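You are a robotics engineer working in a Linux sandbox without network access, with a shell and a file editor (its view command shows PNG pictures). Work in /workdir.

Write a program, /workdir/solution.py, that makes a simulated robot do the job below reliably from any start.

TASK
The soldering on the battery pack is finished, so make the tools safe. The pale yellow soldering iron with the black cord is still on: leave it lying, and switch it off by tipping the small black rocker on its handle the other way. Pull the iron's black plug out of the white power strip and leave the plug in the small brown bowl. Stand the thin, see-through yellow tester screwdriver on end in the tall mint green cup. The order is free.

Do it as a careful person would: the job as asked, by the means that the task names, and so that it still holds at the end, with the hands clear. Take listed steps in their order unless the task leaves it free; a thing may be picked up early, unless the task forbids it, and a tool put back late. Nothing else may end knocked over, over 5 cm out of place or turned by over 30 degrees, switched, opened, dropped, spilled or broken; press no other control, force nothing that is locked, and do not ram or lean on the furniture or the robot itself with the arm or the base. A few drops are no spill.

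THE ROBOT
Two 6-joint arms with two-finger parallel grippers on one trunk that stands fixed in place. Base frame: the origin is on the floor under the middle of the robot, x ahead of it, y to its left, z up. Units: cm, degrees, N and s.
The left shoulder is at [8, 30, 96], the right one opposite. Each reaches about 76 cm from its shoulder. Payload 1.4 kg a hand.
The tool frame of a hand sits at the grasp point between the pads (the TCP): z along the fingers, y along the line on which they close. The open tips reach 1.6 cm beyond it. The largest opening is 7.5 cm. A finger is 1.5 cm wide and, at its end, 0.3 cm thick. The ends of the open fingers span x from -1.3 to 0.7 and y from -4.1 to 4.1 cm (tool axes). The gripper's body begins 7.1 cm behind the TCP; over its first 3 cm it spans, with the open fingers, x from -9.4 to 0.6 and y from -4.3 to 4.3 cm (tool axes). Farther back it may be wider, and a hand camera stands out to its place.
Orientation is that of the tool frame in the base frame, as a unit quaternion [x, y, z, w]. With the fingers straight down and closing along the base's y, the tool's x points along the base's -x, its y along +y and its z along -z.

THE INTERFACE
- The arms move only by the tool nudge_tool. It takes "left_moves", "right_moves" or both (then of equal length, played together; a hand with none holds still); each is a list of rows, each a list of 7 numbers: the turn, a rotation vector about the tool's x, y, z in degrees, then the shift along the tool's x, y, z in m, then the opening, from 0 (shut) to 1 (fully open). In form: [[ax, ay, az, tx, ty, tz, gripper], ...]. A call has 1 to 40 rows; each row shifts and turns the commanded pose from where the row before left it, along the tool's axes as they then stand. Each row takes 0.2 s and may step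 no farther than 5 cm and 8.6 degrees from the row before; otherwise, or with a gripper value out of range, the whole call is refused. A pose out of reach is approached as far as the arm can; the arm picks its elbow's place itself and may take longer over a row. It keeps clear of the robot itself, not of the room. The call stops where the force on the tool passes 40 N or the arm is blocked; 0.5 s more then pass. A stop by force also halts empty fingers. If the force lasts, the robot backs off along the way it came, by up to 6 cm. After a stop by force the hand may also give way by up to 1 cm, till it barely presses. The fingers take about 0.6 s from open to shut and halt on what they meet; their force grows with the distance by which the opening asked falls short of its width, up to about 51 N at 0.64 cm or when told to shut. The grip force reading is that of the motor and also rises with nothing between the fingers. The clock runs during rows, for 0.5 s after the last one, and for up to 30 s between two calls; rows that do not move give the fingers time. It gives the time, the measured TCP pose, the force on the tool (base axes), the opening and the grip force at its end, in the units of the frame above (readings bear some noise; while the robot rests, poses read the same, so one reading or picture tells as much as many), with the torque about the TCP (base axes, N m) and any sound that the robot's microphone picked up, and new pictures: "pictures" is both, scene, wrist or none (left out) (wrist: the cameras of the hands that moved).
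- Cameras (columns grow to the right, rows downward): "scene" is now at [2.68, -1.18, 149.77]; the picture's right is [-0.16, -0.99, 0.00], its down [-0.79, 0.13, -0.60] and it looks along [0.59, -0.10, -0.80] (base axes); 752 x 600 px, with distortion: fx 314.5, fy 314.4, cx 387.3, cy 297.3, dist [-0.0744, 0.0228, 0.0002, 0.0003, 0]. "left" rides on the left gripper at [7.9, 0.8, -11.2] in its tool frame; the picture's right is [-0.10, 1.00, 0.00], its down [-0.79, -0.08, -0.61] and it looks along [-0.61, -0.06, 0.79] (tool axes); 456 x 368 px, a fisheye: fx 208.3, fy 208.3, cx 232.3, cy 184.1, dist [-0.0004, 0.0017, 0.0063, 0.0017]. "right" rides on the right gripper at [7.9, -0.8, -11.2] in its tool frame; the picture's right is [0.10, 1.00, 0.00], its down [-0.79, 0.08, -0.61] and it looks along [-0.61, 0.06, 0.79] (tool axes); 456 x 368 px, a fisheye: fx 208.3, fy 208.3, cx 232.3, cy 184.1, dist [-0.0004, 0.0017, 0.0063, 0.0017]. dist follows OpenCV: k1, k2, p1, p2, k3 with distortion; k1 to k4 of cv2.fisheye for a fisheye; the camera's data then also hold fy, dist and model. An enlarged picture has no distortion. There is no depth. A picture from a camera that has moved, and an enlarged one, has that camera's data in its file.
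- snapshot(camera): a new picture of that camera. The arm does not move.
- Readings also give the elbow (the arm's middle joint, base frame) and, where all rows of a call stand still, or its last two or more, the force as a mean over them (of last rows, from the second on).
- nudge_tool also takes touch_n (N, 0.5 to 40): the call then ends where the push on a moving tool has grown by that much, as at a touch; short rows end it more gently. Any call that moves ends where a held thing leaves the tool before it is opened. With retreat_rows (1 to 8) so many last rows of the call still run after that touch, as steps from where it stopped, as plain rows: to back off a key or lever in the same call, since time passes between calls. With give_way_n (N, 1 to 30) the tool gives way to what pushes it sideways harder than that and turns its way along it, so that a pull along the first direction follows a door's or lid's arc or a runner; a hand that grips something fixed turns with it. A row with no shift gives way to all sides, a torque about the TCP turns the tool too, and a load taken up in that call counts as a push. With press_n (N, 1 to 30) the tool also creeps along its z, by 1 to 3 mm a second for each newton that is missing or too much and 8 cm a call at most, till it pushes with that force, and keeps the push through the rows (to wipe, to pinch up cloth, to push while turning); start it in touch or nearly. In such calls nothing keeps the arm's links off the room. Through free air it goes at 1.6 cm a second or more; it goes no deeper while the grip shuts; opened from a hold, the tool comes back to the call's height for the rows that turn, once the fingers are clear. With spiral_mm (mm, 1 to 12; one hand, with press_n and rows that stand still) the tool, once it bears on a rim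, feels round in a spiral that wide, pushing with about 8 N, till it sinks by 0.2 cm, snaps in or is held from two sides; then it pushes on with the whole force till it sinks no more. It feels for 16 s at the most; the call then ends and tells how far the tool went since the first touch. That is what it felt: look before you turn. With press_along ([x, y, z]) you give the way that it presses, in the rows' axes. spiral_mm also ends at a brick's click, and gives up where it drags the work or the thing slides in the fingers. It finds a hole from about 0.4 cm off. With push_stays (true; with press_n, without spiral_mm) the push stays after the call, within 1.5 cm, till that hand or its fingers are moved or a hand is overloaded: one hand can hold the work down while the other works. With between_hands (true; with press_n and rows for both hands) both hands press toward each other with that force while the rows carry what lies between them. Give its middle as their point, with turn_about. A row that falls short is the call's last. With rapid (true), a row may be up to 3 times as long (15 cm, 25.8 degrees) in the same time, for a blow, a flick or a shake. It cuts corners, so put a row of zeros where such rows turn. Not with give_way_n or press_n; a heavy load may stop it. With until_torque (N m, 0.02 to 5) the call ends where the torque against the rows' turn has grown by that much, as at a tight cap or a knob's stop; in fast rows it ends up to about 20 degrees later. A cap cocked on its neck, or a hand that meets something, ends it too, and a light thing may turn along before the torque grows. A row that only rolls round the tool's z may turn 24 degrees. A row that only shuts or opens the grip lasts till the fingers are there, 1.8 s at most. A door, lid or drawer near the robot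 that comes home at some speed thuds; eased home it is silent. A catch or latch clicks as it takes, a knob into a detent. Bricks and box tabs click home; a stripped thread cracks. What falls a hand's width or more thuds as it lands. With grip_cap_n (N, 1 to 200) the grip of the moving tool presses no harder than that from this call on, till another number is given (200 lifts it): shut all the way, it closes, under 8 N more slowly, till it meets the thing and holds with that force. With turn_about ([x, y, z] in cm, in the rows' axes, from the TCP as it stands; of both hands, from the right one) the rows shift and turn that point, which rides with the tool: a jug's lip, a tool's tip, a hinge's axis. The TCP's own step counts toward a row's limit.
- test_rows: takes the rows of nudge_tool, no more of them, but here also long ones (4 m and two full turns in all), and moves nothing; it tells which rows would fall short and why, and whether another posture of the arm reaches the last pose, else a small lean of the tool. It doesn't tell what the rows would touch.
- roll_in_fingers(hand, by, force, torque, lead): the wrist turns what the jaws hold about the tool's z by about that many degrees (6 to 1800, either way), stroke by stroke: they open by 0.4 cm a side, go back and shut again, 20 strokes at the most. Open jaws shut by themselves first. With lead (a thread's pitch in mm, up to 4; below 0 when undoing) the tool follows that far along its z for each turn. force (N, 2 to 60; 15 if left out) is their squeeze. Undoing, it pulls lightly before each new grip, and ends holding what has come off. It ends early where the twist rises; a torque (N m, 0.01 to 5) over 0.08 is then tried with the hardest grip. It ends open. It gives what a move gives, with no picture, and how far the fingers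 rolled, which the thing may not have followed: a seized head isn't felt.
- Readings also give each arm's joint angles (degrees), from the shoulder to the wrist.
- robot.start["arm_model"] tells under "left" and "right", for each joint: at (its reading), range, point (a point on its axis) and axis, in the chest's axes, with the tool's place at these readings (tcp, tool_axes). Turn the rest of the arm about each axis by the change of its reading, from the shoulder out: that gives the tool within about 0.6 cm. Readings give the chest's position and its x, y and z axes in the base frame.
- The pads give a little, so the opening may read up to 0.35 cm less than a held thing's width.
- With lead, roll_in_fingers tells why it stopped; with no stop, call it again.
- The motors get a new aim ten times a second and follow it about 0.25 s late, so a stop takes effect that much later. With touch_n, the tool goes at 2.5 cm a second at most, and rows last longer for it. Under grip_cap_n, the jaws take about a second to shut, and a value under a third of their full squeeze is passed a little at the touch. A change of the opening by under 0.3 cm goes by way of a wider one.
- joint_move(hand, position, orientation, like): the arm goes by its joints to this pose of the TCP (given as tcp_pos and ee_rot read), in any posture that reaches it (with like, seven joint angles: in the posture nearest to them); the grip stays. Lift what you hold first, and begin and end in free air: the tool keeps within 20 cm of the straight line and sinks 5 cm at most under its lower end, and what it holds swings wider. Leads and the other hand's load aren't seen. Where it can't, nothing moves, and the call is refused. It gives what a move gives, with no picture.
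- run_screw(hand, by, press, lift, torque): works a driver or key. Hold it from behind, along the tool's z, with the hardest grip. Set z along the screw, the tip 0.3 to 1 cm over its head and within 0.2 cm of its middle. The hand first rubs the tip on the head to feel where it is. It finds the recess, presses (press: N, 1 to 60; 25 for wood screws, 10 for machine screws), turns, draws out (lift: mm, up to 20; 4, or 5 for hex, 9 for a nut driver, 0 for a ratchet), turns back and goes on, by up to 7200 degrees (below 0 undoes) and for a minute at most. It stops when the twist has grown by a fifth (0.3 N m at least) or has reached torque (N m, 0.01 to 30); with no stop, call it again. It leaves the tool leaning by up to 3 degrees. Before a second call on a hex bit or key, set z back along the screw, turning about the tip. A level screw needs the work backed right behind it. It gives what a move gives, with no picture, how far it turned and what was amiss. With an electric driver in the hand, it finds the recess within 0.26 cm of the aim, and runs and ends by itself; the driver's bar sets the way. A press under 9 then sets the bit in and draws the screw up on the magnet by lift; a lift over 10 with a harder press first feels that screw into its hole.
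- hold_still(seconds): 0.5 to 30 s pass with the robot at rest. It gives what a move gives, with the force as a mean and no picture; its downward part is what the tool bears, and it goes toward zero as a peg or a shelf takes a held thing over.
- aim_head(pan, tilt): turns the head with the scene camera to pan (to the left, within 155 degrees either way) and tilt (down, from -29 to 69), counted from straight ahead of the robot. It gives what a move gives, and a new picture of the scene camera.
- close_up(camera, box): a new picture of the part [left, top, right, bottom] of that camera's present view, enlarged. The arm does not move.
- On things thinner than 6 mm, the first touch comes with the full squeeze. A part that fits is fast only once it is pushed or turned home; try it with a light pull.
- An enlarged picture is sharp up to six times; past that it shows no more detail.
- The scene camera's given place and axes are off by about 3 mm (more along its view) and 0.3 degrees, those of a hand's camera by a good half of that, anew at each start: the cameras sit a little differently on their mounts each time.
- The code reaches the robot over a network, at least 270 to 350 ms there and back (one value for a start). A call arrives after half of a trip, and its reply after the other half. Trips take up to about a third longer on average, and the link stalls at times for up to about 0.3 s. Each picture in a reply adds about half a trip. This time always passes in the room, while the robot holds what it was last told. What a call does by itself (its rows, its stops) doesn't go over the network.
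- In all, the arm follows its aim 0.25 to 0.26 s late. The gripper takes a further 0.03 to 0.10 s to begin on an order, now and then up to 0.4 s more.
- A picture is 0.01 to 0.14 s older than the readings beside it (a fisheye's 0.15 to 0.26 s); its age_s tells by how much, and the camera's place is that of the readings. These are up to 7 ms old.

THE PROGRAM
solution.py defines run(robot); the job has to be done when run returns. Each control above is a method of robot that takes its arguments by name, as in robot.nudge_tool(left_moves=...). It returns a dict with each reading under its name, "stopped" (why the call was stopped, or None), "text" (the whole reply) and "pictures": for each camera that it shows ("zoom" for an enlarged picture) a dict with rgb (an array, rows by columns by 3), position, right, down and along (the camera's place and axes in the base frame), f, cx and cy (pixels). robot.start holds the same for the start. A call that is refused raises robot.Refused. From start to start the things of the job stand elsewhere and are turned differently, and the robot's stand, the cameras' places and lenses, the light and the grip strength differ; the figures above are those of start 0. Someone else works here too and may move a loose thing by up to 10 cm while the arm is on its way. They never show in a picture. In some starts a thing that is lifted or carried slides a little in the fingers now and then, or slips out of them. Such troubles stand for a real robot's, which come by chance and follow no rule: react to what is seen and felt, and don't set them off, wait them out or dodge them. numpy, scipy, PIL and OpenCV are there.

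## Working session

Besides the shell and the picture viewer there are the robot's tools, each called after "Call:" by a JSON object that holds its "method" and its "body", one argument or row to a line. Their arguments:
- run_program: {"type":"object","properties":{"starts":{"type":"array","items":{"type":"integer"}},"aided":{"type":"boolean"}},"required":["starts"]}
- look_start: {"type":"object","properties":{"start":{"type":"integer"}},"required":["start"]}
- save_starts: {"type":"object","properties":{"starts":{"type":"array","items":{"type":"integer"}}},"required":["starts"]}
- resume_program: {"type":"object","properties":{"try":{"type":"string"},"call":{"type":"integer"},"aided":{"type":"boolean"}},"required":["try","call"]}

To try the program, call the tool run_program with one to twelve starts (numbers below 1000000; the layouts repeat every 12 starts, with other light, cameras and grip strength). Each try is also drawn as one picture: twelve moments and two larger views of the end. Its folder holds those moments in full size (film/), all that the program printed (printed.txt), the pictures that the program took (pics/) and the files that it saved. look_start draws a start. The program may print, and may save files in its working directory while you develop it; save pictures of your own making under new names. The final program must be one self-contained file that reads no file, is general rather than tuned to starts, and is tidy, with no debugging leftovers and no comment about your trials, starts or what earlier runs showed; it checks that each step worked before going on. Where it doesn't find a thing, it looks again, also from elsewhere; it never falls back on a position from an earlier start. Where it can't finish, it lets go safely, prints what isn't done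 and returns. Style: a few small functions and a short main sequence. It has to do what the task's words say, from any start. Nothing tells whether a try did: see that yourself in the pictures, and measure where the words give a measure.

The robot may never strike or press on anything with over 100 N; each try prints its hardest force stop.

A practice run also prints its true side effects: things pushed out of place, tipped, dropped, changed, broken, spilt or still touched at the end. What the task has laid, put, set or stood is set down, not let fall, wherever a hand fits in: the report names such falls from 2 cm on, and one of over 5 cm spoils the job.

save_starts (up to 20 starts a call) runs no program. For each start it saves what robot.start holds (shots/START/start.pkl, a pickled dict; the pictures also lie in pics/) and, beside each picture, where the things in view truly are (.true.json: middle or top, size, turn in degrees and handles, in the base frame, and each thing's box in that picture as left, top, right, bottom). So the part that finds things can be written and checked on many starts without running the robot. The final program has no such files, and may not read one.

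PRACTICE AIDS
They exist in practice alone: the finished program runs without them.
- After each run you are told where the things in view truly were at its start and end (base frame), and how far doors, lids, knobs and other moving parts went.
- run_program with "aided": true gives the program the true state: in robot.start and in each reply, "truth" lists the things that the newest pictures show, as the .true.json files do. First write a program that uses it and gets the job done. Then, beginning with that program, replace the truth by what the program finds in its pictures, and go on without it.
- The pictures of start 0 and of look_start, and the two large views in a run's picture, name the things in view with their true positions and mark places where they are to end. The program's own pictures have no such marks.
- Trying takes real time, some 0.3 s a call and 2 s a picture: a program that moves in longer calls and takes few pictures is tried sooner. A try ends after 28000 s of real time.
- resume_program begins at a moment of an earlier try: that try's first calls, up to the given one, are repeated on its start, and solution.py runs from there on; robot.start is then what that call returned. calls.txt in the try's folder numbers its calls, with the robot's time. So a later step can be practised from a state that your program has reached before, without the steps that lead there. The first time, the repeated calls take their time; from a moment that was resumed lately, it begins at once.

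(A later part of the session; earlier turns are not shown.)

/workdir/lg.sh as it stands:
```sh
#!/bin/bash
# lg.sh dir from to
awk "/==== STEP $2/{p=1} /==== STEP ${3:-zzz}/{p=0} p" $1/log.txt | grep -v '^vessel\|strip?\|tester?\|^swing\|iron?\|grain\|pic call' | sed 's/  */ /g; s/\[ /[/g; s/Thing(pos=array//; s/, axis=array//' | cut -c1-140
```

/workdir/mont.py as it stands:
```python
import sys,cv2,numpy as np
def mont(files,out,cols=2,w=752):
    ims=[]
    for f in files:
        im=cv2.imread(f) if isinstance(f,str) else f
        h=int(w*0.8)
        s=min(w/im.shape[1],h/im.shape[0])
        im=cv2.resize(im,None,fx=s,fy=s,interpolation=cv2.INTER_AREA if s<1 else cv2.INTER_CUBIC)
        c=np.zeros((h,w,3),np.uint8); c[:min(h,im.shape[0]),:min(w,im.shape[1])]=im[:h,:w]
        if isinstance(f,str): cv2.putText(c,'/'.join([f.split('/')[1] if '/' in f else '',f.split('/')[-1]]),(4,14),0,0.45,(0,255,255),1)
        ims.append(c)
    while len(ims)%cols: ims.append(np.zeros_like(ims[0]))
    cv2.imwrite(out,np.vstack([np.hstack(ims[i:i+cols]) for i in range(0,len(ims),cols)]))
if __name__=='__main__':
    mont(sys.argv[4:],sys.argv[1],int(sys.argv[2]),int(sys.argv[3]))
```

Call:
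{"method": "run_program", "body": {
  "starts": [180,181,182,183,184,185,186,187],
  "aided": true
}}

```text
start 180: the program ran to its end; ended at 171 s after 66 calls; force stops 0; side effects: none; picture: runs/019_start180/film.png
truly, at the start (base frame, cm): iron switch middle [35.5, -6.4, 77.3], turned to 12.0 degrees (shut -12.0, open 12.0); iron plug middle [69.5, -40.5, 79.6], turned -90.0 degrees; brown scrap bowl middle [61.3, -20.1, 76.4], turned 178.0 degrees; neon mains tester middle [47.3, 8.1, 75.7], turned -85.0 degrees; mint pen cup middle [54.3, -7.7, 79.6], turned 177.0 degrees; yellow balance wire middle [32.8, 19.0, 79.5]; white balance wire middle [32.2, 16.5, 79.7]; grey power lead middle [40.9, 24.1, 77.9]; red power lead middle [27.5, 16.2, 79.0]; tweezers leg middle [33.7, 28.7, 75.4], turned to -0.0 degrees (shut 0.0, open 5.0); work lamp head middle [56.2, 29.3, 91.9], turned to -0.0 degrees (shut -35.0, open 35.0); steel tweezers middle [33.7, 30.1, 75.4], turned -69.0 degrees; bare battery pack middle [34.7, 17.4, 77.3], turned -106.0 degrees; solder wire middle [46.3, 24.2, 78.0]; battery case lid middle [45.2, 32.2, 76.5], turned 88.0 degrees; glue gun cord middle [44.8, 35.2, 75.1]
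truly, at the end (base frame, cm): iron switch middle [35.5, -6.4, 77.3], turned to 12.0 degrees (shut -12.0, open 12.0); iron plug middle [69.5, -40.5, 79.6], turned -90.0 degrees; brown scrap bowl middle [61.3, -20.1, 76.4], turned 178.0 degrees; neon mains tester middle [54.8, -6.7, 81.8], turned 54.0 degrees; mint pen cup middle [54.3, -7.6, 79.6], turned 177.0 degrees; black spare knob middle [41.6, 51.6, 78.5], turned to -0.0 degrees (shut -135.0, open 135.0); grey spare knob middle [41.6, 49.0, 78.5], turned to -0.0 degrees (shut -135.0, open 135.0); test bulb middle [52.1, 55.4, 87.6], turned -88.0 degrees; bulb-limited socket middle [46.2, 54.7, 80.5], turned -88.0 degrees; direct socket middle [46.4, 48.2, 80.5], turned -88.0 degrees; mains test box middle [48.4, 52.2, 79.6], turned -88.0 degrees; finished battery pack middle [40.0, -52.0, 78.6], turned -80.0 degrees; steel tweezers middle [33.7, 30.1, 75.4], turned -69.0 degrees; glue gun plug middle [48.4, 38.7, 75.8], turned -98.0 degrees; tweezers leg middle [33.7, 28.7, 75.4], turned to -0.0 degrees (shut 0.0, open 5.0); glue gun cord middle [44.8, 35.2, 75.1]
truly, parts that move: iron switch turns from -12 (shut) to 12 (open) degrees: 12 at the start, 12 to 12 on the way, 12 at the end; tweezers leg turns from 0 (shut) to 5 (open) degrees: -0 at the start, -0 to -0 on the way, -0 at the end; work lamp head turns from -35 (shut) to 35 (open) degrees: -0 at the start, -0 to -0 on the way, -0 at the end; black spare knob turns from -135 (shut) to 135 (open) degrees: -0 at the start, -0 to -0 on the way, -0 at the end; grey spare knob turns from -135 (shut) to 135 (open) degrees: -0 at the start, -0 to -0 on the way, -0 at the end; glue gun trigger turns from 0 (shut) to 20 (open) degrees: -0 at the start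, -0 to -0 on the way, -0 at the end
stow_tester: test slip
Not done: switching the iron off
Not done: leaving its plug in the bowl
Done: standing the tester in the cup

start 181: the program ran to its end; ended at 277 s after 123 calls; force stops 0; side effects: none; picture: runs/019_start181/film.png
truly, at the start (base frame, cm): iron switch middle [30.5, -6.4, 77.3], turned to 12.0 degrees (shut -12.0, open 12.0); iron plug middle [64.5, -40.5, 79.6], turned -90.0 degrees; brown scrap bowl middle [57.7, -29.6, 76.4], turned -137.0 degrees; neon mains tester middle [41.3, 9.4, 75.7], turned -81.0 degrees; mint pen cup middle [46.7, -10.6, 79.6], turned 135.0 degrees; work lamp head middle [51.2, 29.3, 91.9], turned to -0.0 degrees (shut -35.0, open 35.0); yellow balance wire middle [27.8, 19.0, 79.5]; grey power lead middle [35.9, 24.1, 77.9]; white balance wire middle [27.2, 16.5, 79.7]; steel tweezers middle [28.7, 30.1, 75.4], turned -69.0 degrees; tweezers leg middle [28.7, 28.7, 75.4], turned to -0.0 degrees (shut 0.0, open 5.0); solder wire middle [41.3, 24.2, 78.0]; red power lead middle [22.5, 16.2, 79.0]; bare battery pack middle [29.7, 17.4, 77.3], turned -106.0 degrees; battery case lid middle [40.2, 32.2, 76.5], turned 88.0 degrees; pink wire offcut middle [37.1, 25.0, 75.1]
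truly, at the end (base frame, cm): iron switch middle [30.5, -6.4, 77.3], turned to 12.0 degrees (shut -12.0, open 12.0); iron plug middle [64.5, -40.5, 79.6], turned -90.0 degrees; brown scrap bowl middle [57.7, -29.6, 76.4], turned -137.0 degrees; neon mains tester middle [52.2, -1.9, 75.8], turned 159.0 degrees; mint pen cup middle [46.7, -10.6, 79.6], turned 135.0 degrees; test bulb middle [47.1, 55.4, 87.6], turned -88.0 degrees; black spare knob middle [36.6, 51.6, 78.5], turned to -0.0 degrees (shut -135.0, open 135.0); grey spare knob middle [36.6, 49.0, 78.5], turned to -0.0 degrees (shut -135.0, open 135.0); bulb-limited socket middle [41.2, 54.7, 80.5], turned -88.0 degrees; direct socket middle [41.4, 48.2, 80.5], turned -88.0 degrees; mains test box middle [43.4, 52.2, 79.6], turned -88.0 degrees; finished battery pack middle [35.0, -52.0, 78.6], turned -80.0 degrees; finished battery pack middle [38.0, -65.0, 78.6], turned -104.0 degrees; 5 volt power module middle [58.5, 54.7, 90.2], turned -90.0 degrees; glue gun plug middle [43.4, 38.7, 75.8], turned -98.0 degrees; glue gun cord middle [39.8, 35.2, 75.1]
truly, parts that move: iron switch turns from -12 (shut) to 12 (open) degrees: 12 at the start, 12 to 12 on the way, 12 at the end; work lamp head turns from -35 (shut) to 35 (open) degrees: -0 at the start, -0 to -0 on the way, -0 at the end; tweezers leg turns from 0 (shut) to 5 (open) degrees: -0 at the start, -0 to -0 on the way, -0 at the end; black spare knob turns from -135 (shut) to 135 (open) degrees: -0 at the start, -0 to -0 on the way, -0 at the end; grey spare knob turns from -135 (shut) to 135 (open) degrees: -0 at the start, -0 to -0 on the way, -0 at the end; glue gun trigger turns from 0 (shut) to 20 (open) degrees: -0 at the start, -0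 to -0 on the way, -0 at the end; test box switch turns from -12 (shut) to 12 (open) degrees: 12 at the start, 12 to 12 on the way, 12 at the end
stow_tester: it slipped out of the fingers
stow_tester: test slip
stow_tester: it is no longer where it was
stow_tester: it is no longer where it was
stow_tester: it is no longer where it was
Not done: switching the iron off
Not done: leaving its plug in the bowl
Not done: standing the tester in the cup

start 182: the program ran to its end; ended at 167 s after 69 calls; force stops 0; side effects: none; picture: runs/019_start182/film.png
truly, at the start (base frame, cm): iron switch middle [35.5, -6.4, 77.3], turned to 12.0 degrees (shut -12.0, open 12.0); iron plug middle [69.5, -40.5, 79.6], turned -90.0 degrees; brown scrap bowl middle [55.2, -32.5, 76.4], turned 74.0 degrees; neon mains tester middle [46.3, 9.4, 75.7], turned -81.0 degrees; mint pen cup middle [55.0, -11.6, 79.6], turned 162.0 degrees; white balance wire middle [32.2, 16.5, 79.7]; grey power lead middle [40.9, 24.1, 77.9]; red power lead middle [27.5, 16.2, 79.0]; tweezers leg middle [33.7, 28.7, 75.4], turned to -0.0 degrees (shut 0.0, open 5.0); work lamp head middle [56.2, 29.3, 91.9], turned to -0.0 degrees (shut -35.0, open 35.0); steel tweezers middle [33.7, 30.1, 75.4], turned -69.0 degrees; bare battery pack middle [34.7, 17.4, 77.3], turned -106.0 degrees; solder wire middle [46.3, 24.2, 78.0]; pink wire offcut middle [42.1, 25.0, 75.1]; battery case lid middle [45.2, 32.2, 76.5], turned 88.0 degrees; glue gun cord middle [44.8, 35.2, 75.1]
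truly, at the end (base frame, cm): iron switch middle [35.1, -6.2, 77.3], turned to 12.0 degrees (shut -12.0, open 12.0); iron plug middle [69.5, -40.5, 79.6], turned -90.0 degrees; brown scrap bowl middle [55.2, -32.5, 76.4], turned 74.0 degrees; neon mains tester middle [56.0, -11.5, 81.8], turned 10.0 degrees; mint pen cup middle [55.0, -11.6, 79.6], turned 162.0 degrees; black spare knob middle [41.6, 51.6, 78.5], turned to -0.0 degrees (shut -135.0, open 135.0); grey spare knob middle [41.6, 49.0, 78.5], turned to -0.0 degrees (shut -135.0, open 135.0); test bulb middle [52.1, 55.4, 87.6], turned -88.0 degrees; bulb-limited socket middle [46.2, 54.7, 80.5], turned -88.0 degrees; direct socket middle [46.4, 48.2, 80.5], turned -88.0 degrees; mains test box middle [48.4, 52.2, 79.6], turned -88.0 degrees; finished battery pack middle [40.0, -52.0, 78.6], turned -80.0 degrees; glue gun plug middle [48.4, 38.7, 75.8], turned -98.0 degrees; steel tweezers middle [33.7, 30.1, 75.4], turned -69.0 degrees; glue gun cord middle [44.8, 35.2, 75.1]; tweezers leg middle [33.7, 28.7, 75.4], turned to -0.0 degrees (shut 0.0, open 5.0)
truly, parts that move: iron switch turns from -12 (shut) to 12 (open) degrees: 12 at the start, 12 to 12 on the way, 12 at the end; tweezers leg turns from 0 (shut) to 5 (open) degrees: -0 at the start, -0 to -0 on the way, -0 at the end; work lamp head turns from -35 (shut) to 35 (open) degrees: -0 at the start, -0 to -0 on the way, -0 at the end; black spare knob turns from -135 (shut) to 135 (open) degrees: -0 at the start, -0 to -0 on the way, -0 at the end; grey spare knob turns from -135 (shut) to 135 (open) degrees: -0 at the start, -0 to -0 on the way, -0 at the end; glue gun trigger turns from 0 (shut) to 20 (open) degrees: -0 at the start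, -0 to -0 on the way, -0 at the end
stow_tester: test slip
Not done: switching the iron off
Not done: leaving its plug in the bowl
Done: standing the tester in the cup

start 183: the program ran to its end; ended at 194 s after 80 calls; force stops 0; side effects: case tray was pushed out of place; picture: runs/019_start183/film.png
truly, at the start (base frame, cm): iron switch middle [35.5, -6.4, 77.3], turned to 12.0 degrees (shut -12.0, open 12.0); iron plug middle [69.5, -40.5, 79.6], turned -90.0 degrees; brown scrap bowl middle [69.2, -29.9, 76.4], turned -33.0 degrees; neon mains tester middle [46.3, 9.4, 75.7], turned -81.0 degrees; mint pen cup middle [54.5, -17.6, 79.6], turned -63.0 degrees; yellow balance wire middle [32.8, 19.0, 79.5]; white balance wire middle [32.2, 16.5, 79.7]; work lamp head middle [56.2, 29.3, 91.9], turned to -0.0 degrees (shut -35.0, open 35.0); grey power lead middle [40.9, 24.1, 77.9]; tweezers leg middle [33.7, 28.7, 75.4], turned to -0.0 degrees (shut 0.0, open 5.0); steel tweezers middle [33.7, 30.1, 75.4], turned -69.0 degrees; red power lead middle [27.5, 16.2, 79.0]; bare battery pack middle [34.7, 17.4, 77.3], turned -106.0 degrees; solder wire middle [46.3, 24.2, 78.0]; pink wire offcut middle [42.1, 25.0, 75.1]; battery case lid middle [45.2, 32.2, 76.5], turned 88.0 degrees
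truly, at the end (base frame, cm): iron switch middle [35.5, -6.4, 77.3], turned to 12.0 degrees (shut -12.0, open 12.0); iron plug middle [69.5, -40.5, 79.6], turned -90.0 degrees; brown scrap bowl middle [69.2, -29.9, 76.4], turned -33.0 degrees; neon mains tester middle [55.4, -6.3, 75.7], turned -109.0 degrees; mint pen cup middle [54.5, -17.6, 79.6], turned -63.0 degrees; black spare knob middle [41.6, 51.6, 78.5], turned to -0.0 degrees (shut -135.0, open 135.0); grey spare knob middle [41.6, 49.0, 78.5], turned to -0.0 degrees (shut -135.0, open 135.0); test bulb middle [52.1, 55.4, 87.6], turned -88.0 degrees; direct socket middle [46.4, 48.2, 80.5], turned -88.0 degrees; bulb-limited socket middle [46.2, 54.7, 80.5], turned -88.0 degrees; mains test box middle [48.4, 52.2, 79.6], turned -88.0 degrees; steel tweezers middle [33.7, 30.1, 75.4], turned -69.0 degrees; tweezers leg middle [33.7, 28.7, 75.4], turned to -0.0 degrees (shut 0.0, open 5.0); glue gun cord middle [44.8, 35.3, 75.1]; glue gun plug middle [48.4, 38.7, 75.8], turned -98.0 degrees; finished battery pack middle [40.0, -52.0, 78.6], turned -80.0 degrees
truly, parts that move: iron switch turns from -12 (shut) to 12 (open) degrees: 12 at the start, 12 to 12 on the way, 12 at the end; work lamp head turns from -35 (shut) to 35 (open) degrees: -0 at the start, -0 to -0 on the way, -0 at the end; tweezers leg turns from 0 (shut) to 5 (open) degrees: -0 at the start, -0 to -0 on the way, -0 at the end; black spare knob turns from -135 (shut) to 135 (open) degrees: -0 at the start, -0 to -0 on the way, -0 at the end; grey spare knob turns from -135 (shut) to 135 (open) degrees: -0 at the start, -0 to -0 on the way, -0 at the end; glue gun trigger turns from 0 (shut) to 20 (open) degrees: -0 at the start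, -0 to -0 on the way, -0 at the end
stow_tester: test slip
stow_tester: there is no safe way for the hand
stow_tester: there is no safe way for the hand
stow_tester: there is no safe way for the hand
stow_tester: there is no safe way for the hand
Not done: switching the iron off
Not done: leaving its plug in the bowl
Not done: standing the tester in the cup

start 184: the program ran to its end; ended at 159 s after 92 calls; force stops 0; side effects: none; picture: runs/019_start184/film.png
truly, at the start (base frame, cm): iron switch middle [35.5, -1.4, 77.3], turned to 12.0 degrees (shut -12.0, open 12.0); iron plug middle [69.5, -35.5, 79.6], turned -90.0 degrees; brown scrap bowl middle [67.6, -21.4, 76.4], turned 12.0 degrees; neon mains tester middle [46.3, 14.4, 75.7], turned -81.0 degrees; mint pen cup middle [56.2, -2.5, 79.6], turned 158.0 degrees; yellow balance wire middle [32.8, 24.0, 79.5]; white balance wire middle [32.2, 21.5, 79.7]; red power lead middle [27.5, 21.2, 79.0]; grey power lead middle [40.9, 29.1, 77.9]; bare battery pack middle [34.7, 22.4, 77.3], turned -106.0 degrees; tweezers leg middle [33.7, 33.7, 75.4], turned to -0.0 degrees (shut 0.0, open 5.0); work lamp head middle [56.2, 34.3, 91.9], turned to -0.0 degrees (shut -35.0, open 35.0); steel tweezers middle [33.7, 35.1, 75.4], turned -69.0 degrees; solder wire middle [46.3, 29.2, 78.0]; pink wire offcut middle [42.1, 30.0, 75.1]; solder spool middle [47.5, 29.0, 76.3], turned -90.0 degrees
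truly, at the end (base frame, cm): iron switch middle [35.5, -1.4, 77.3], turned to 12.0 degrees (shut -12.0, open 12.0); iron plug middle [69.5, -35.5, 79.6], turned -90.0 degrees; brown scrap bowl middle [67.6, -21.4, 76.4], turned 12.0 degrees; neon mains tester middle [60.4, -1.0, 75.7], turned 138.0 degrees; mint pen cup middle [56.1, -2.8, 79.6], turned 156.0 degrees; grey spare knob middle [41.6, 54.0, 78.5], turned to -0.0 degrees (shut -135.0, open 135.0); black spare knob middle [41.6, 56.6, 78.5], turned to -0.0 degrees (shut -135.0, open 135.0); direct socket middle [46.4, 53.2, 80.5], turned -88.0 degrees; test bulb middle [52.1, 60.4, 87.6], turned -88.0 degrees; bulb-limited socket middle [46.2, 59.7, 80.5], turned -88.0 degrees; steel tweezers middle [33.7, 35.1, 75.4], turned -69.0 degrees; tweezers leg middle [33.7, 33.7, 75.4], turned to -0.0 degrees (shut 0.0, open 5.0); mains test box middle [48.4, 57.2, 79.6], turned -88.0 degrees; glue gun cord middle [44.8, 40.2, 75.1]; glue gun plug middle [48.4, 43.7, 75.8], turned -98.0 degrees; work lamp head middle [56.2, 34.3, 91.9], turned to -0.0 degrees (shut -35.0, open 35.0)
truly, parts that move: iron switch turns from -12 (shut) to 12 (open) degrees: 12 at the start, 12 to 12 on the way, 12 at the end; tweezers leg turns from 0 (shut) to 5 (open) degrees: -0 at the start, -0 to -0 on the way, -0 at the end; work lamp head turns from -35 (shut) to 35 (open) degrees: -0 at the start, -0 to -0 on the way, -0 at the end; grey spare knob turns from -135 (shut) to 135 (open) degrees: -0 at the start, -0 to -0 on the way, -0 at the end; black spare knob turns from -135 (shut) to 135 (open) degrees: -0 at the start, -0 to -0 on the way, -0 at the end; test box switch turns from -12 (shut) to 12 (open) degrees: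 12 at the start, 12 to 12 on the way, 12 at the end
stow_tester: test slip
stow_tester: the tester is not to be seen
stow_tester: the tester is not to be seen
stow_tester: the tester is not to be seen
stow_tester: the tester is not to be seen
Not done: switching the iron off
Not done: leaving its plug in the bowl
Not done: standing the tester in the cup

start 185: the program ran to its end; ended at 179 s after 80 calls; force stops 0; side effects: none; picture: runs/019_start185/film.png
truly, at the start (base frame, cm): iron switch middle [35.5, -6.4, 77.3], turned to 12.0 degrees (shut -12.0, open 12.0); iron plug middle [69.5, -40.5, 79.6], turned -90.0 degrees; brown scrap bowl middle [56.8, -24.0, 76.4], turned -58.0 degrees; neon mains tester middle [46.3, 9.4, 75.7], turned -81.0 degrees; mint pen cup middle [59.8, -11.5, 79.6], turned 122.0 degrees; white balance wire middle [32.2, 16.5, 79.7]; work lamp head middle [56.2, 29.3, 91.9], turned to -0.0 degrees (shut -35.0, open 35.0); grey power lead middle [40.9, 24.1, 77.9]; tweezers leg middle [33.7, 28.7, 75.4], turned to -0.0 degrees (shut 0.0, open 5.0); red power lead middle [27.5, 16.2, 79.0]; steel tweezers middle [33.7, 30.1, 75.4], turned -69.0 degrees; bare battery pack middle [34.7, 17.4, 77.3], turned -106.0 degrees; solder wire middle [46.3, 24.2, 78.0]; battery case lid middle [45.2, 32.2, 76.5], turned 88.0 degrees; glue gun cord middle [44.8, 35.2, 75.1]; solder spool middle [47.5, 24.0, 76.3], turned -90.0 degrees
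truly, at the end (base frame, cm): iron switch middle [35.6, 0.2, 77.3], turned to 12.0 degrees (shut -12.0, open 12.0); iron plug middle [69.5, -40.5, 79.6], turned -90.0 degrees; brown scrap bowl middle [56.8, -24.0, 76.4], turned -58.0 degrees; neon mains tester middle [60.7, -10.9, 81.8], turned 35.0 degrees; mint pen cup middle [59.9, -11.5, 79.6], turned 122.0 degrees; black spare knob middle [41.6, 51.6, 78.5], turned to -0.0 degrees (shut -135.0, open 135.0); grey spare knob middle [41.6, 49.0, 78.5], turned to -0.0 degrees (shut -135.0, open 135.0); test bulb middle [52.1, 55.4, 87.6], turned -88.0 degrees; bulb-limited socket middle [46.2, 54.7, 80.5], turned -88.0 degrees; direct socket middle [46.4, 48.2, 80.5], turned -88.0 degrees; mains test box middle [48.4, 52.2, 79.6], turned -88.0 degrees; finished battery pack middle [40.0, -52.0, 78.6], turned -80.0 degrees; steel tweezers middle [33.7, 30.1, 75.4], turned -69.0 degrees; tweezers leg middle [33.7, 28.7, 75.4], turned to -0.0 degrees (shut 0.0, open 5.0); glue gun plug middle [48.4, 38.7, 75.8], turned -98.0 degrees; glue gun cord middle [44.8, 35.2, 75.1]
truly, parts that move: iron switch turns from -12 (shut) to 12 (open) degrees: 12 at the start, 12 to 12 on the way, 12 at the end; work lamp head turns from -35 (shut) to 35 (open) degrees: -0 at the start, -0 to -0 on the way, -0 at the end; tweezers leg turns from 0 (shut) to 5 (open) degrees: -0 at the start, -0 to -0 on the way, -0 at the end; black spare knob turns from -135 (shut) to 135 (open) degrees: -0 at the start, -0 to -0 on the way, -0 at the end; grey spare knob turns from -135 (shut) to 135 (open) degrees: -0 at the start, -0 to -0 on the way, -0 at the end; glue gun trigger turns from 0 (shut) to 20 (open) degrees: -0 at the start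, -0 to -0 on the way, -0 at the end; test box switch turns from -12 (shut) to 12 (open) degrees: 12 at the start, 12 to 12 on the way, 12 at the end
stow_tester: test slip
iron_is_off: the iron is not to be seen
Not done: switching the iron off
Not done: leaving its plug in the bowl
Done: standing the tester in the cup

start 186: the program ran to its end; ended at 163 s after 69 calls; force stops 0; side effects: none; picture: runs/019_start186/film.png
truly, at the start (base frame, cm): iron switch middle [40.5, -11.4, 77.3], turned to 12.0 degrees (shut -12.0, open 12.0); iron plug middle [74.5, -45.5, 79.6], turned -90.0 degrees; brown scrap bowl middle [74.0, -36.5, 76.4], turned 86.0 degrees; neon mains tester middle [53.3, 5.5, 75.7], turned -84.0 degrees; mint pen cup middle [61.6, -22.5, 79.6], turned 85.0 degrees; yellow balance wire middle [37.8, 14.0, 79.5]; tweezers leg middle [38.7, 23.7, 75.4], turned to -0.0 degrees (shut 0.0, open 5.0); steel tweezers middle [38.7, 25.1, 75.4], turned -69.0 degrees; white balance wire middle [37.2, 11.5, 79.7]; red power lead middle [32.5, 11.2, 79.0]; grey power lead middle [45.9, 19.1, 77.9]; bare battery pack middle [39.7, 12.4, 77.3], turned -106.0 degrees; grey spare knob middle [46.6, 44.0, 78.5], turned to -0.0 degrees (shut -135.0, open 135.0); work lamp head middle [61.2, 24.3, 91.9], turned to -0.0 degrees (shut -35.0, open 35.0); direct socket middle [51.4, 43.2, 80.5], turned -88.0 degrees; black spare knob middle [46.6, 46.6, 78.5], turned to -0.0 degrees (shut -135.0, open 135.0)
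truly, at the end (base frame, cm): iron switch middle [40.0, -11.2, 77.3], turned to 12.0 degrees (shut -12.0, open 12.0); iron plug middle [74.5, -45.5, 79.6], turned -90.0 degrees; brown scrap bowl middle [74.0, -36.5, 76.4], turned 86.0 degrees; neon mains tester middle [61.3, -23.6, 81.9], turned -138.0 degrees; mint pen cup middle [61.6, -22.5, 79.6], turned 85.0 degrees; black spare knob middle [46.6, 46.6, 78.5], turned to -0.0 degrees (shut -135.0, open 135.0); grey spare knob middle [46.6, 44.0, 78.5], turned to -0.0 degrees (shut -135.0, open 135.0); bulb-limited socket middle [51.2, 49.7, 80.5], turned -88.0 degrees; test bulb middle [57.1, 50.4, 87.6], turned -88.0 degrees; direct socket middle [51.4, 43.2, 80.5], turned -88.0 degrees; finished battery pack middle [45.0, -57.0, 78.6], turned -80.0 degrees; mains test box middle [53.4, 47.2, 79.6], turned -88.0 degrees; red half case middle [45.0, -47.8, 76.0], turned -87.0 degrees; finished battery pack middle [48.0, -70.0, 78.6], turned -104.0 degrees; tweezers leg middle [38.7, 23.7, 75.4], turned to -0.0 degrees (shut 0.0, open 5.0); steel tweezers middle [38.7, 25.1, 75.4], turned -69.0 degrees
truly, parts that move: iron switch turns from -12 (shut) to 12 (open) degrees: 12 at the start, 12 to 12 on the way, 12 at the end; tweezers leg turns from 0 (shut) to 5 (open) degrees: -0 at the start, -0 to -0 on the way, -0 at the end; grey spare knob turns from -135 (shut) to 135 (open) degrees: -0 at the start, -0 to -0 on the way, -0 at the end; work lamp head turns from -35 (shut) to 35 (open) degrees: -0 at the start, -0 to -0 on the way, -0 at the end; black spare knob turns from -135 (shut) to 135 (open) degrees: -0 at the start, -0 to -0 on the way, -0 at the end; glue gun trigger turns from 0 (shut) to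 20 (open) degrees: -0 at the start, -0 to -0 on the way, -0 at the end
stow_tester: test slip
Not done: switching the iron off
Not done: leaving its plug in the bowl
Done: standing the tester in the cup

start 187: the program ran to its end; ended at 161 s after 94 calls; force stops 0; side effects: none; picture: runs/019_start187/film.png
truly, at the start (base frame, cm): iron switch middle [40.5, -11.4, 77.3], turned to 12.0 degrees (shut -12.0, open 12.0); iron plug middle [74.5, -45.5, 79.6], turned -90.0 degrees; brown scrap bowl middle [63.7, -31.9, 76.4], turned -37.0 degrees; neon mains tester middle [51.3, 4.4, 75.7], turned -81.0 degrees; mint pen cup middle [59.7, -11.4, 79.6], turned 86.0 degrees; yellow balance wire middle [37.8, 14.0, 79.5]; tweezers leg middle [38.7, 23.7, 75.4], turned to -0.0 degrees (shut 0.0, open 5.0); steel tweezers middle [38.7, 25.1, 75.4], turned -69.0 degrees; white balance wire middle [37.2, 11.5, 79.7]; red power lead middle [32.5, 11.2, 79.0]; grey power lead middle [45.9, 19.1, 77.9]; grey spare knob middle [46.6, 44.0, 78.5], turned to -0.0 degrees (shut -135.0, open 135.0); bare battery pack middle [39.7, 12.4, 77.3], turned -106.0 degrees; work lamp head middle [61.2, 24.3, 91.9], turned to -0.0 degrees (shut -35.0, open 35.0); direct socket middle [51.4, 43.2, 80.5], turned -88.0 degrees; black spare knob middle [46.6, 46.6, 78.5], turned to -0.0 degrees (shut -135.0, open 135.0)
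truly, at the end (base frame, cm): iron switch middle [40.6, -11.3, 77.3], turned to 12.0 degrees (shut -12.0, open 12.0); iron plug middle [74.5, -45.5, 79.6], turned -90.0 degrees; brown scrap bowl middle [63.7, -31.9, 76.4], turned -37.0 degrees; neon mains tester middle [50.7, 2.8, 75.7], turned 163.0 degrees; mint pen cup middle [59.7, -11.4, 79.6], turned 86.0 degrees; black spare knob middle [46.6, 46.6, 78.5], turned to -0.0 degrees (shut -135.0, open 135.0); grey spare knob middle [46.6, 44.0, 78.5], turned to -0.0 degrees (shut -135.0, open 135.0); bulb-limited socket middle [51.2, 49.7, 80.5], turned -88.0 degrees; test bulb middle [57.1, 50.4, 87.6], turned -88.0 degrees; direct socket middle [51.4, 43.2, 80.5], turned -88.0 degrees; finished battery pack middle [45.0, -57.0, 78.6], turned -80.0 degrees; mains test box middle [53.4, 47.2, 79.6], turned -88.0 degrees; red half case middle [45.0, -47.8, 76.0], turned -87.0 degrees; finished battery pack middle [48.0, -70.0, 78.6], turned -104.0 degrees; tweezers leg middle [38.7, 23.7, 75.4], turned to -0.0 degrees (shut 0.0, open 5.0); steel tweezers middle [38.7, 25.1, 75.4], turned -69.0 degrees
truly, parts that move: iron switch turns from -12 (shut) to 12 (open) degrees: 12 at the start, 12 to 12 on the way, 12 at the end; tweezers leg turns from 0 (shut) to 5 (open) degrees: -0 at the start, -0 to -0 on the way, -0 at the end; grey spare knob turns from -135 (shut) to 135 (open) degrees: -0 at the start, -0 to -0 on the way, -0 at the end; work lamp head turns from -35 (shut) to 35 (open) degrees: -0 at the start, -0 to -0 on the way, -0 at the end; black spare knob turns from -135 (shut) to 135 (open) degrees: -0 at the start, -0 to -0 on the way, -0 at the end; test box switch turns from -12 (shut) to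 12 (open) degrees: 12 at the start, 12 to 12 on the way, 12 at the end
stow_tester: test slip
stow_tester: the tester is not to be seen
stow_tester: the tester is not to be seen
stow_tester: the tester is not to be seen
stow_tester: the tester is not to be seen
Not done: switching the iron off
Not done: leaving its plug in the bowl
Not done: standing the tester in the cup
```

```bash
cd /workdir && grep -n "TRUE iron\|==== \|iron?\|SETBACK" runs/019_start185/log.txt | cut -c1-170; ls runs/019_start185; for s in 181 183 184 185 187; do ls runs/019_start$s/room_*.jpg | sort -t_ -k3 -n | tail -1; done > /tmp/l.txt; python3 -c "
import mont
mont.mont(open('/tmp/l.txt').read().split(),'pics/a.png',3,620)"
```

```text
11:==== STEP stow_tester 0
22:    TRUE iron (37.8, -1.7, 76.0, -118.0, 5) [74.9, 77.1]
44:SETBACK stow_tester test slip
57:==== STEP stow_tester 1
83:    TRUE iron (37.9, -1.8, 76.1, -120.0, 1) [75.0, 77.2]
106:    TRUE iron (39.0, 4.2, 76.0, -130.0, 5) [74.9, 77.1]
120:iron? [37.44  4.93 77.45] [ 0.51  0.86 -0.  ] 15.82 3.27 0.96 0.37 1.3
124:iron? [37.66  5.9  77.45] [0.53 0.85 0.  ] 17.7 3.33 0.96 0.39 2.04
125:iron? [49.3  55.37 77.45] [0.87 0.49 0.  ] 7.06 3.26 0.99 0.7 1.35
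129:iron? [37.94  5.04 77.45] [0.53 0.85 0.  ] 16.87 3.4 0.94 0.39 1.81
131:SETBACK iron_is_off the iron is not to be seen
calls.txt
film
film.png
held_3.jpg
log.txt
pics
printed.txt
room_1.jpg
room_2.jpg
room_4.jpg
room_5.jpg
room_6.jpg
room_7.jpg
solution.py
```

View /workdir/pics/a.png

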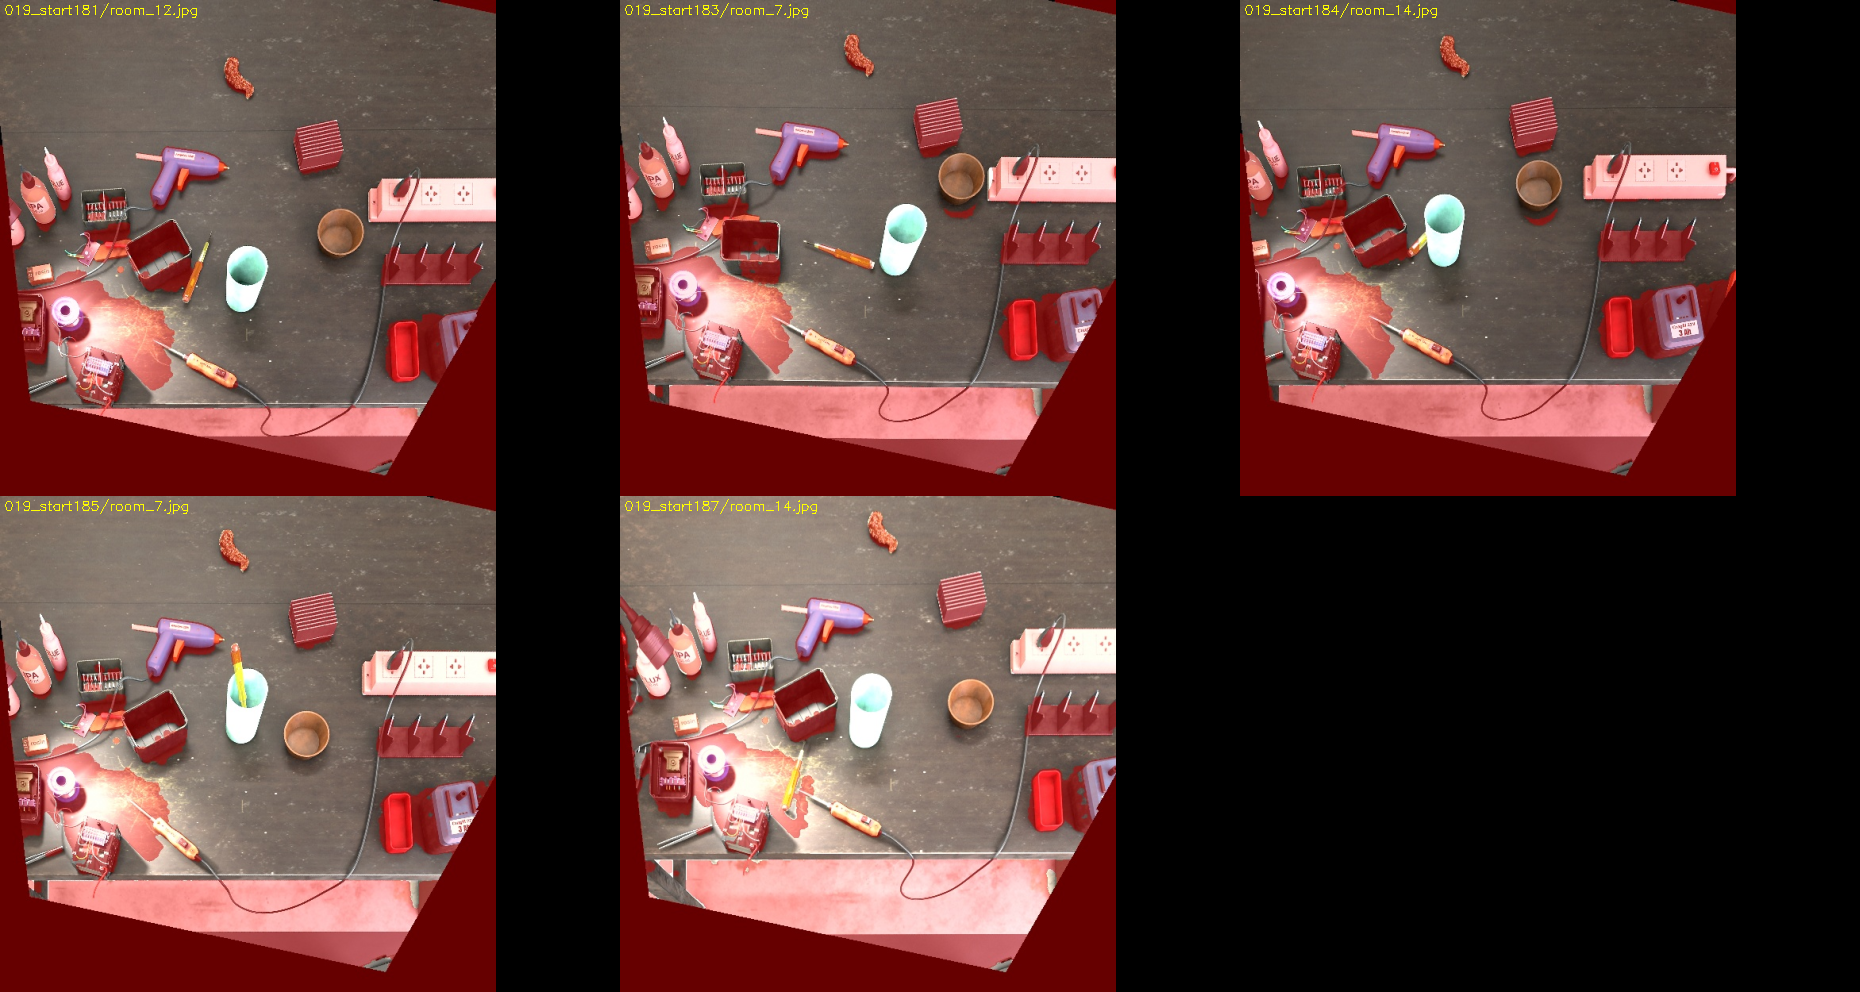

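```bash
cd /workdir && sed -n 57,112p runs/019_start185/log.txt | grep -v "grain\|pic call\|^vessel" | sed 's/  */ /g' | cut -c1-150; echo; echo 187; grep "tester?" runs/019_start187/log.txt | tail -4; echo 184;  grep "tester?" runs/019_start184/log.txt | tail -4; echo 181; awk '/==== STEP stow_tester 2/{p=1} /==== STEP stow_tester 3/{p=0} p' runs/019_start181/log.txt | grep -v "grain\|pic call\|^vessel" | sed 's/  */ /g' | cut -c1-150
```

```text
==== STEP stow_tester 1
FOUND cup [ 59.6 -10.82 75. ]
tester? [43.27 11.58 75.65] [-0.04 -1. 0. ] 11.47 1.2
FOUND tester Thing(pos=array([43.31, 12.54, 75.65]), axis=array([ 0.04, 1. , -0. ]))
grasp 1.9 right [43.08 7.29 76.73] Rod(foot=array([-9.75, 0. , 8.14]), axis=array([-0.82, 0. , 0.57]), length=14.8)
 mv 85.3 r 5 [ 16.54 -59.45 102.14] F [0.5 0. 0. ] w 3.19 
swing [-69.79 4.71 75.23 85.04 0.03 -0.01] [ 41.11 5. 75. 85. 0. -42.15] 0 -0.4
 mv 93.6 r 37 [ 32.03 -11.34 102.32] F [2.3 2.1 2. ] w 3.19 
swing [ 41.06 5.09 75.04 84.94 -0.2 -41.72] [ 41.11 46.56 60.31 47.2 -23.31 -42.15] 0 -0.4
 mv 97.3 r 14 [43.05 7.16 84.26] F [-4.9 -3.5 0.2] w 3.19 
look right True [-0.37 -0.32 -0.27 0.56 1.66 -0.31] tcp [43.21 7.51 84.47]
tester? [43.22 11.61 75.65] [-0.03 -1. -0. ] 11.14 0.97
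RECHECK Thing(pos=array([43.25, 12.74, 75.65]), axis=array([0.03, 1. , 0. ]))
 mv 100.3 r 6 [43.41 7.62 79.97] F [0.1 0.5 1. ] w 3.19 
 mv 101.5 r 2 [42.97 7.46 79.45] F [-0.7 0.2 1.9] w 3.19 
look right True [-0.38 -0.15 -0.3 0.66 1.65 -0.06] tcp [43.34 7.78 79.72]
 mv 103.9 r 3 [43.03 7.29 78.46] F [1.2 2.3 1.8] w 3.19 
 mv 105.3 r 3 [43.13 7.24 77.22] F [-0.6 0.1 2. ] w 3.19 
 mv 106.5 r 2 [43.08 7.29 76.66] F [-0.7 0.9 1.8] w 3.19 
 mv 108.5 r 5 [43.1 7.26 76.66] F [-2.4 -1.8 2.7] w 1.22 
 TRUE tester (43.5, 11.9, 75.8, -92.0, 91) [75.0, 76.6]
 TRUE iron (37.9, -1.8, 76.1, -120.0, 1) [75.0, 77.2]
 mv 111.9 r 10 [42.53 6.8 82.13] F [ 0.3 -0.2 -3.1] w 1.22 
best right [ 59.42 -11.88 88.15] 80.0 55.0 [ 2.73 58.95 49.78 52.55 -52.35 111.03] 1.74 0.31
swing [ 40.74 47.82 61.02 47.38 -23.39 -42.07] [ 2.73 54.45 28.35 78.48 -52.35 111.03] 30 -0.49
 mv 120.9 r 84 [ 45.16 -0.88 116.34] F [-0.2 0.7 0.4] w 1.22 heard: thud
 mv 129.8 r 84 [ 59.34 -11.79 102. ] F [-12.6 1.7 -2.3] w 1.22 
 mv 131.4 r 84 [ 59.36 -11.76 101.83] F [ 0.5 -0.3 1.1] w 1.22 
 TRUE tester (59.9, -11.0, 97.6, -157.0, 89) [90.1, 105.0]
look right True [ 0.06 0.17 0.51 1.8 0.69 -0.46] tcp [ 59.74 -11.61 102.13]
RECHECK [ 59.63 -10.83 75. ]
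held? [ 60.12 -10.42 97.38] [ 0.03 0.01 -1. ] 11.07 1.05 0.1
FOOT [ 60.32 -10.34 89.65] 12.27
held Rod(foot=array([-9.75, 0. , 8.14]), axis=array([-0.82, 0. , 0.57]), length=14.8) Rod(foot=array([-10.17, -0. , 8.19]), axis=array([-0.82, 0. , 0.
 mv 135.1 r 3 [ 59.42 -11.54 101.1 ] F [-12.5 1.7 -2.6] w 1.22 
 mv 138.2 r 11 [ 59.5 -11.68 92.43] F [-1.6 0.6 0.8] w 1.22 
 mv 139.8 r 4 [ 59.49 -11.72 89.9 ] F [ 4.9 -0.6 1.4] w 1.22 
 mv 141.3 r 3 [ 59.47 -11.71 88.5 ] F [-2.4 0.3 1.1] w 1.22 
 TRUE tester (59.6, -11.4, 83.4, 61.0, 90) [76.0, 90.8]
 TRUE iron (39.0, 4.2, 76.0, -130.0, 5) [74.9, 77.1]
 mv 143.8 r 5 [ 59.48 -11.71 88.5 ] F [-1. -0.1 1.8] w 3.61 
 mv 146.4 r 8 [ 58.65 -15.86 91.32] F [-5.6 1.5 -1.2] w 3.61 
swing [ -1.91 57.07 45.57 68.05 -51.65 103.09] [ -1.91 5. 75. 85. 0. 103.09] 0 -0.4
 mv 150.2 r 14 [ 43.02 -26.76 104.22] F [3.6 0.5 1.8] w 3.61 
swing [ -2.24 6.05 73.98 84.89 -0.76 102.62] [-70 5 75 85 0 0] 0 -0.4

187
tester? [48.2   3.19 75.65] [ 0.95 -0.3   0.  ] 9.28 1.14
tester? [47.87  3.23 75.65] [ 0.95 -0.3  -0.  ] 8.29 1.25
tester? [48.17  3.14 75.65] [ 0.95 -0.3  -0.  ] 8.5 1.24
tester? [48.13  3.2  75.65] [ 0.95 -0.3   0.  ] 9.15 1.17
184
tester? [46.21 13.12 75.65] [-0.15  0.99  0.  ] 11.55 1.27
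tester? [46.23 13.22 75.65] [-0.17  0.98 -0.  ] 11.4 1.04
181
==== STEP stow_tester 2
FOUND cup [ 46.92 -10.8 75. ]
tester? [49.81 -1.13 75.65] [ 0.94 -0.35 -0. ] 7.24 1.06
FOUND tester None
tester? [49.98 -1.03 75.65] [ 0.94 -0.35 -0. ] 7.24 1.09
FOUND tester None
tester? [51.62 -2.01 75.65] [ 0.94 -0.35 -0. ] 11.62 0.75
FOUND tester Thing(pos=array([52.45, -2.32, 75.65]), axis=array([ 0.94, -0.35, -0. ]))
grasp 1.83 right [47.64 -0.52 76.76] Rod(foot=array([-10.31, 0. , 7.23]), axis=array([-0.87, 0. , 0.5 ]), length=14.8)
 mv 147.4 r 5 [ 17.22 -60.13 102.01] F [-0.5 -0.3 1.4] w 3.22 
swing [-70.09 4.89 75.18 84.63 -0.22 -0.12] [41.24 5. 75. 85. 0. 54.7 ] 0 -0.4
 mv 154.0 r 29 [ 28.95 -6.63 102.27] F [2.8 1.2 2.5] w 3.22 
swing [40.95 4.79 75.72 84.69 0.04 54.38] [41.24 47.6 56.73 57.79 26.86 54.7 ] 0 -0.4
 mv 157.5 r 13 [47.46 -0.62 84.02] F [-4.7 -4.2 -0.1] w 3.22 
look right True [-0.04 -0.58 -0.55 1.6 1.33 -1.5 ] tcp [46.92 0.18 84.31]
tester? [49.91 -1.38 75.65] [ 0.94 -0.35 0. ] 7.6 1.02
RECHECK None
SETBACK stow_tester it is no longer where it was
 mv 161.2 r 5 [46.91 -0.38 83.78] F [-4.1 -2.2 0.7] w 4.71 
 mv 163.3 r 6 [46.71 -0.49 86.98] F [-1. -1.9 -2.5] w 4.71 
swing [41.16 45.67 51.85 65.42 26.32 54.57] [41.16 5. 75. 85. 0. 54.57] 0 -0.4
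 mv 166.6 r 12 [ 28.8 -6.19 102.03] F [4.3 3.7 2.9] w 4.71 
swing [40.88 5.58 74.82 84.57 0.3 54.51] [-70 5 75 85 0 0] 0 -0.4
 mv 173.3 r 29 [ 16.63 -59.9 101.92] F [0. 0.4 0.9] w 4.71 
FOUND cup [ 46.92 -10.81 75. ]
in cup 0.0
```

```bash
cd /workdir && ./lg.sh runs/019_start183 "stow_tester 1" "stow_tester 3"; ./lg.sh runs/019_start181 "stow_tester 0" "stow_tester 1"; grep -h "stow_tester: it slipped\|unplug: it slipped" runs/01[0-9]*/printed.txt | sort | uniq -c
```

```text
==== STEP stow_tester 1
FOUND cup [54.27 -17.64 75. ]
FOUND tester ([56.65, -7.08, 75.65])([0.62, 0.78, -0. ]))
grasp -0.07 right [53.6 -10.62 76.72] Rod(foot=array([-11.85, 0. , 2.13])([-1. , 0. , 0.09]), length=14.8)
 mv 83.5 r 5 [16.1 -58.58 102.49] F [-0.6 2.5 -1.6] w 3.2 
 mv 91.4 r 35 [35.77 -17.61 102.63] F [2.2 0.1 1. ] w 3.2 
 mv 95.0 r 13 [53.31 -10.53 84.06] F [-5.8 -3.5 -0.1] w 3.2 
look right True [-0.44 0.46 -0.33 3.36 -1.39 -0.2 ] tcp [53.74 -11.08 83.97]
RECHECK ([56.63, -6.96, 75.65])([0.62, 0.78, 0. ]))
 mv 98.5 r 6 [53.83 -10.42 80. ] F [-0.8 0.5 1.8] w 3.2 
look right True [-0.42 0.46 -0.31 3.35 -1.43 -0.16] tcp [54.27 -10.88 80.33]
 mv 101.4 r 3 [53.45 -10.82 77.97] F [-3.3 -1.6 1.8] w 3.2 
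 mv 102.7 r 2 [53.69 -10.67 77.39] F [0.5 0.6 0.8] w 3.2 
 mv 104.0 r 2 [53.66 -10.55 76.85] F [-11.4 -5.9 1. ] w 3.2 
 mv 106.3 r 5 [53.74 -10.63 76.89] F [-5.3 -2.2 1.5] w 1.24 
 TRUE tester (55.7, -6.6, 75.7, -109.0, 32) [74.6, 76.7]
 mv 109.8 r 10 [53.25 -10.94 82.47] F [0.6 1.4 -2.2] w 1.24 
best right [54.08 -18.71 87.5 ] 80.0 85.0 [-7.55 59.66 70.35 35.74 -81.18 105.25] -0.07 0.31
SETBACK stow_tester there is no safe way for the hand
 mv 112.1 r 6 [52.68 -11.21 87.47] F [-7. -3.2 -1.6] w 1.24 
 mv 116.4 r 17 [36.08 -17.66 102.13] F [3. 1.5 1.9] w 1.24 
 mv 125.4 r 50 [20.35 -56.77 101.9 ] F [0.9 -1.6 2.4] w 1.24 
 mv 128.2 r 50 [16.08 -58.61 101.94] F [0. 3.1 -3.1] w 1.24 
 TRUE tester (17.6, -65.1, 102.0, 110.0, 49) [99.5, 104.5]
==== STEP stow_tester 2
FOUND cup [54.24 -17.63 75. ]
best right [54.05 -18.71 87.5 ] 80.0 85.0 [-7.55 59.61 70.47 35.63 -81.18 105.29] -0.07 0.17
SETBACK stow_tester there is no safe way for the hand
==== STEP stow_tester 0
FOUND cup [46.92 -10.81 75. ]
FOUND tester ([41.32, 9.2 , 75.65])([-0.16, 0.99, -0. ]))
grasp 1.45 right [42.05 4.76 76.7 ] Rod(foot=array([11.9 , -0. , 1.05])([1., -0., 0.]), length=14.8)
 mv 23.1 r 5 [16.55 -59.07 102.27] F [0. 2.1 -1.4] w 3.15 
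 mv 30.0 r 30 [31.97 -3.65 103.62] F [2.8 1.9 1.6] w 3.15 
 mv 33.3 r 12 [41.99 4.68 84.16] F [-2.5 -2.3 1.5] w 3.15 
 TRUE iron (32.8, -1.7, 76.0, -118.0, 5) [74.9, 77.1]
look right True [0.49 -0.76 -0.23 0.41 1.55 -2.8 ] tcp [41.99 4.68 84.16]
RECHECK ([41.36, 9.02, 75.65])([-0.17, 0.99, 0. ]))
 mv 36.6 r 6 [42.29 4.89 79.97] F [0.8 1.1 0. ] w 3.15 
look right True [0.59 -0.89 -0.27 0.48 1.55 -2.93] tcp [41.8 5.65 80.2 ]
 mv 39.1 r 3 [42.19 4.88 78.28] F [0.9 0.9 1.9] w 3.15 
 mv 40.5 r 3 [42.05 4.75 77.21] F [-3. -3.3 1.7] w 3.15 
 mv 41.7 r 2 [42.03 4.75 76.77] F [-0.2 -1.8 1.3] w 3.15 
 mv 43.7 r 5 [42.06 4.78 76.58] F [-2.1 -2. 1.7] w 1.45 
 TRUE tester (40.2, 9.3, 75.7, -70.0, 7) [74.9, 76.5]
 mv 47.0 r 10 [41.85 4.52 82.61] F [0.5 -0.8 -2. ] w 0.0 
SETBACK stow_tester it slipped out of the fingers
 mv 49.0 r 5 [41.92 4.59 82.93] F [-0.2 -1.4 -0.8] w 1.5 
 mv 51.1 r 6 [41.81 4.41 87.01] F [0.8 -0.1 -2.4] w 1.5 
 mv 53.9 r 10 [31.87 -3.66 103.32] F [3.4 2.7 1.4] w 1.5 
 mv 60.8 r 30 [17.22 -60.08 101.98] F [-0.1 3.9 -2.2] w 1.5 
 TRUE tester (39.5, 11.2, 75.7, -63.0, 0) [75.0, 76.3]
FOUND cup [46.92 -10.81 75. ]
in cup 0.0
      2 stow_tester: it slipped out of the fingers
      4 unplug: it slipped out of the fingers
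```

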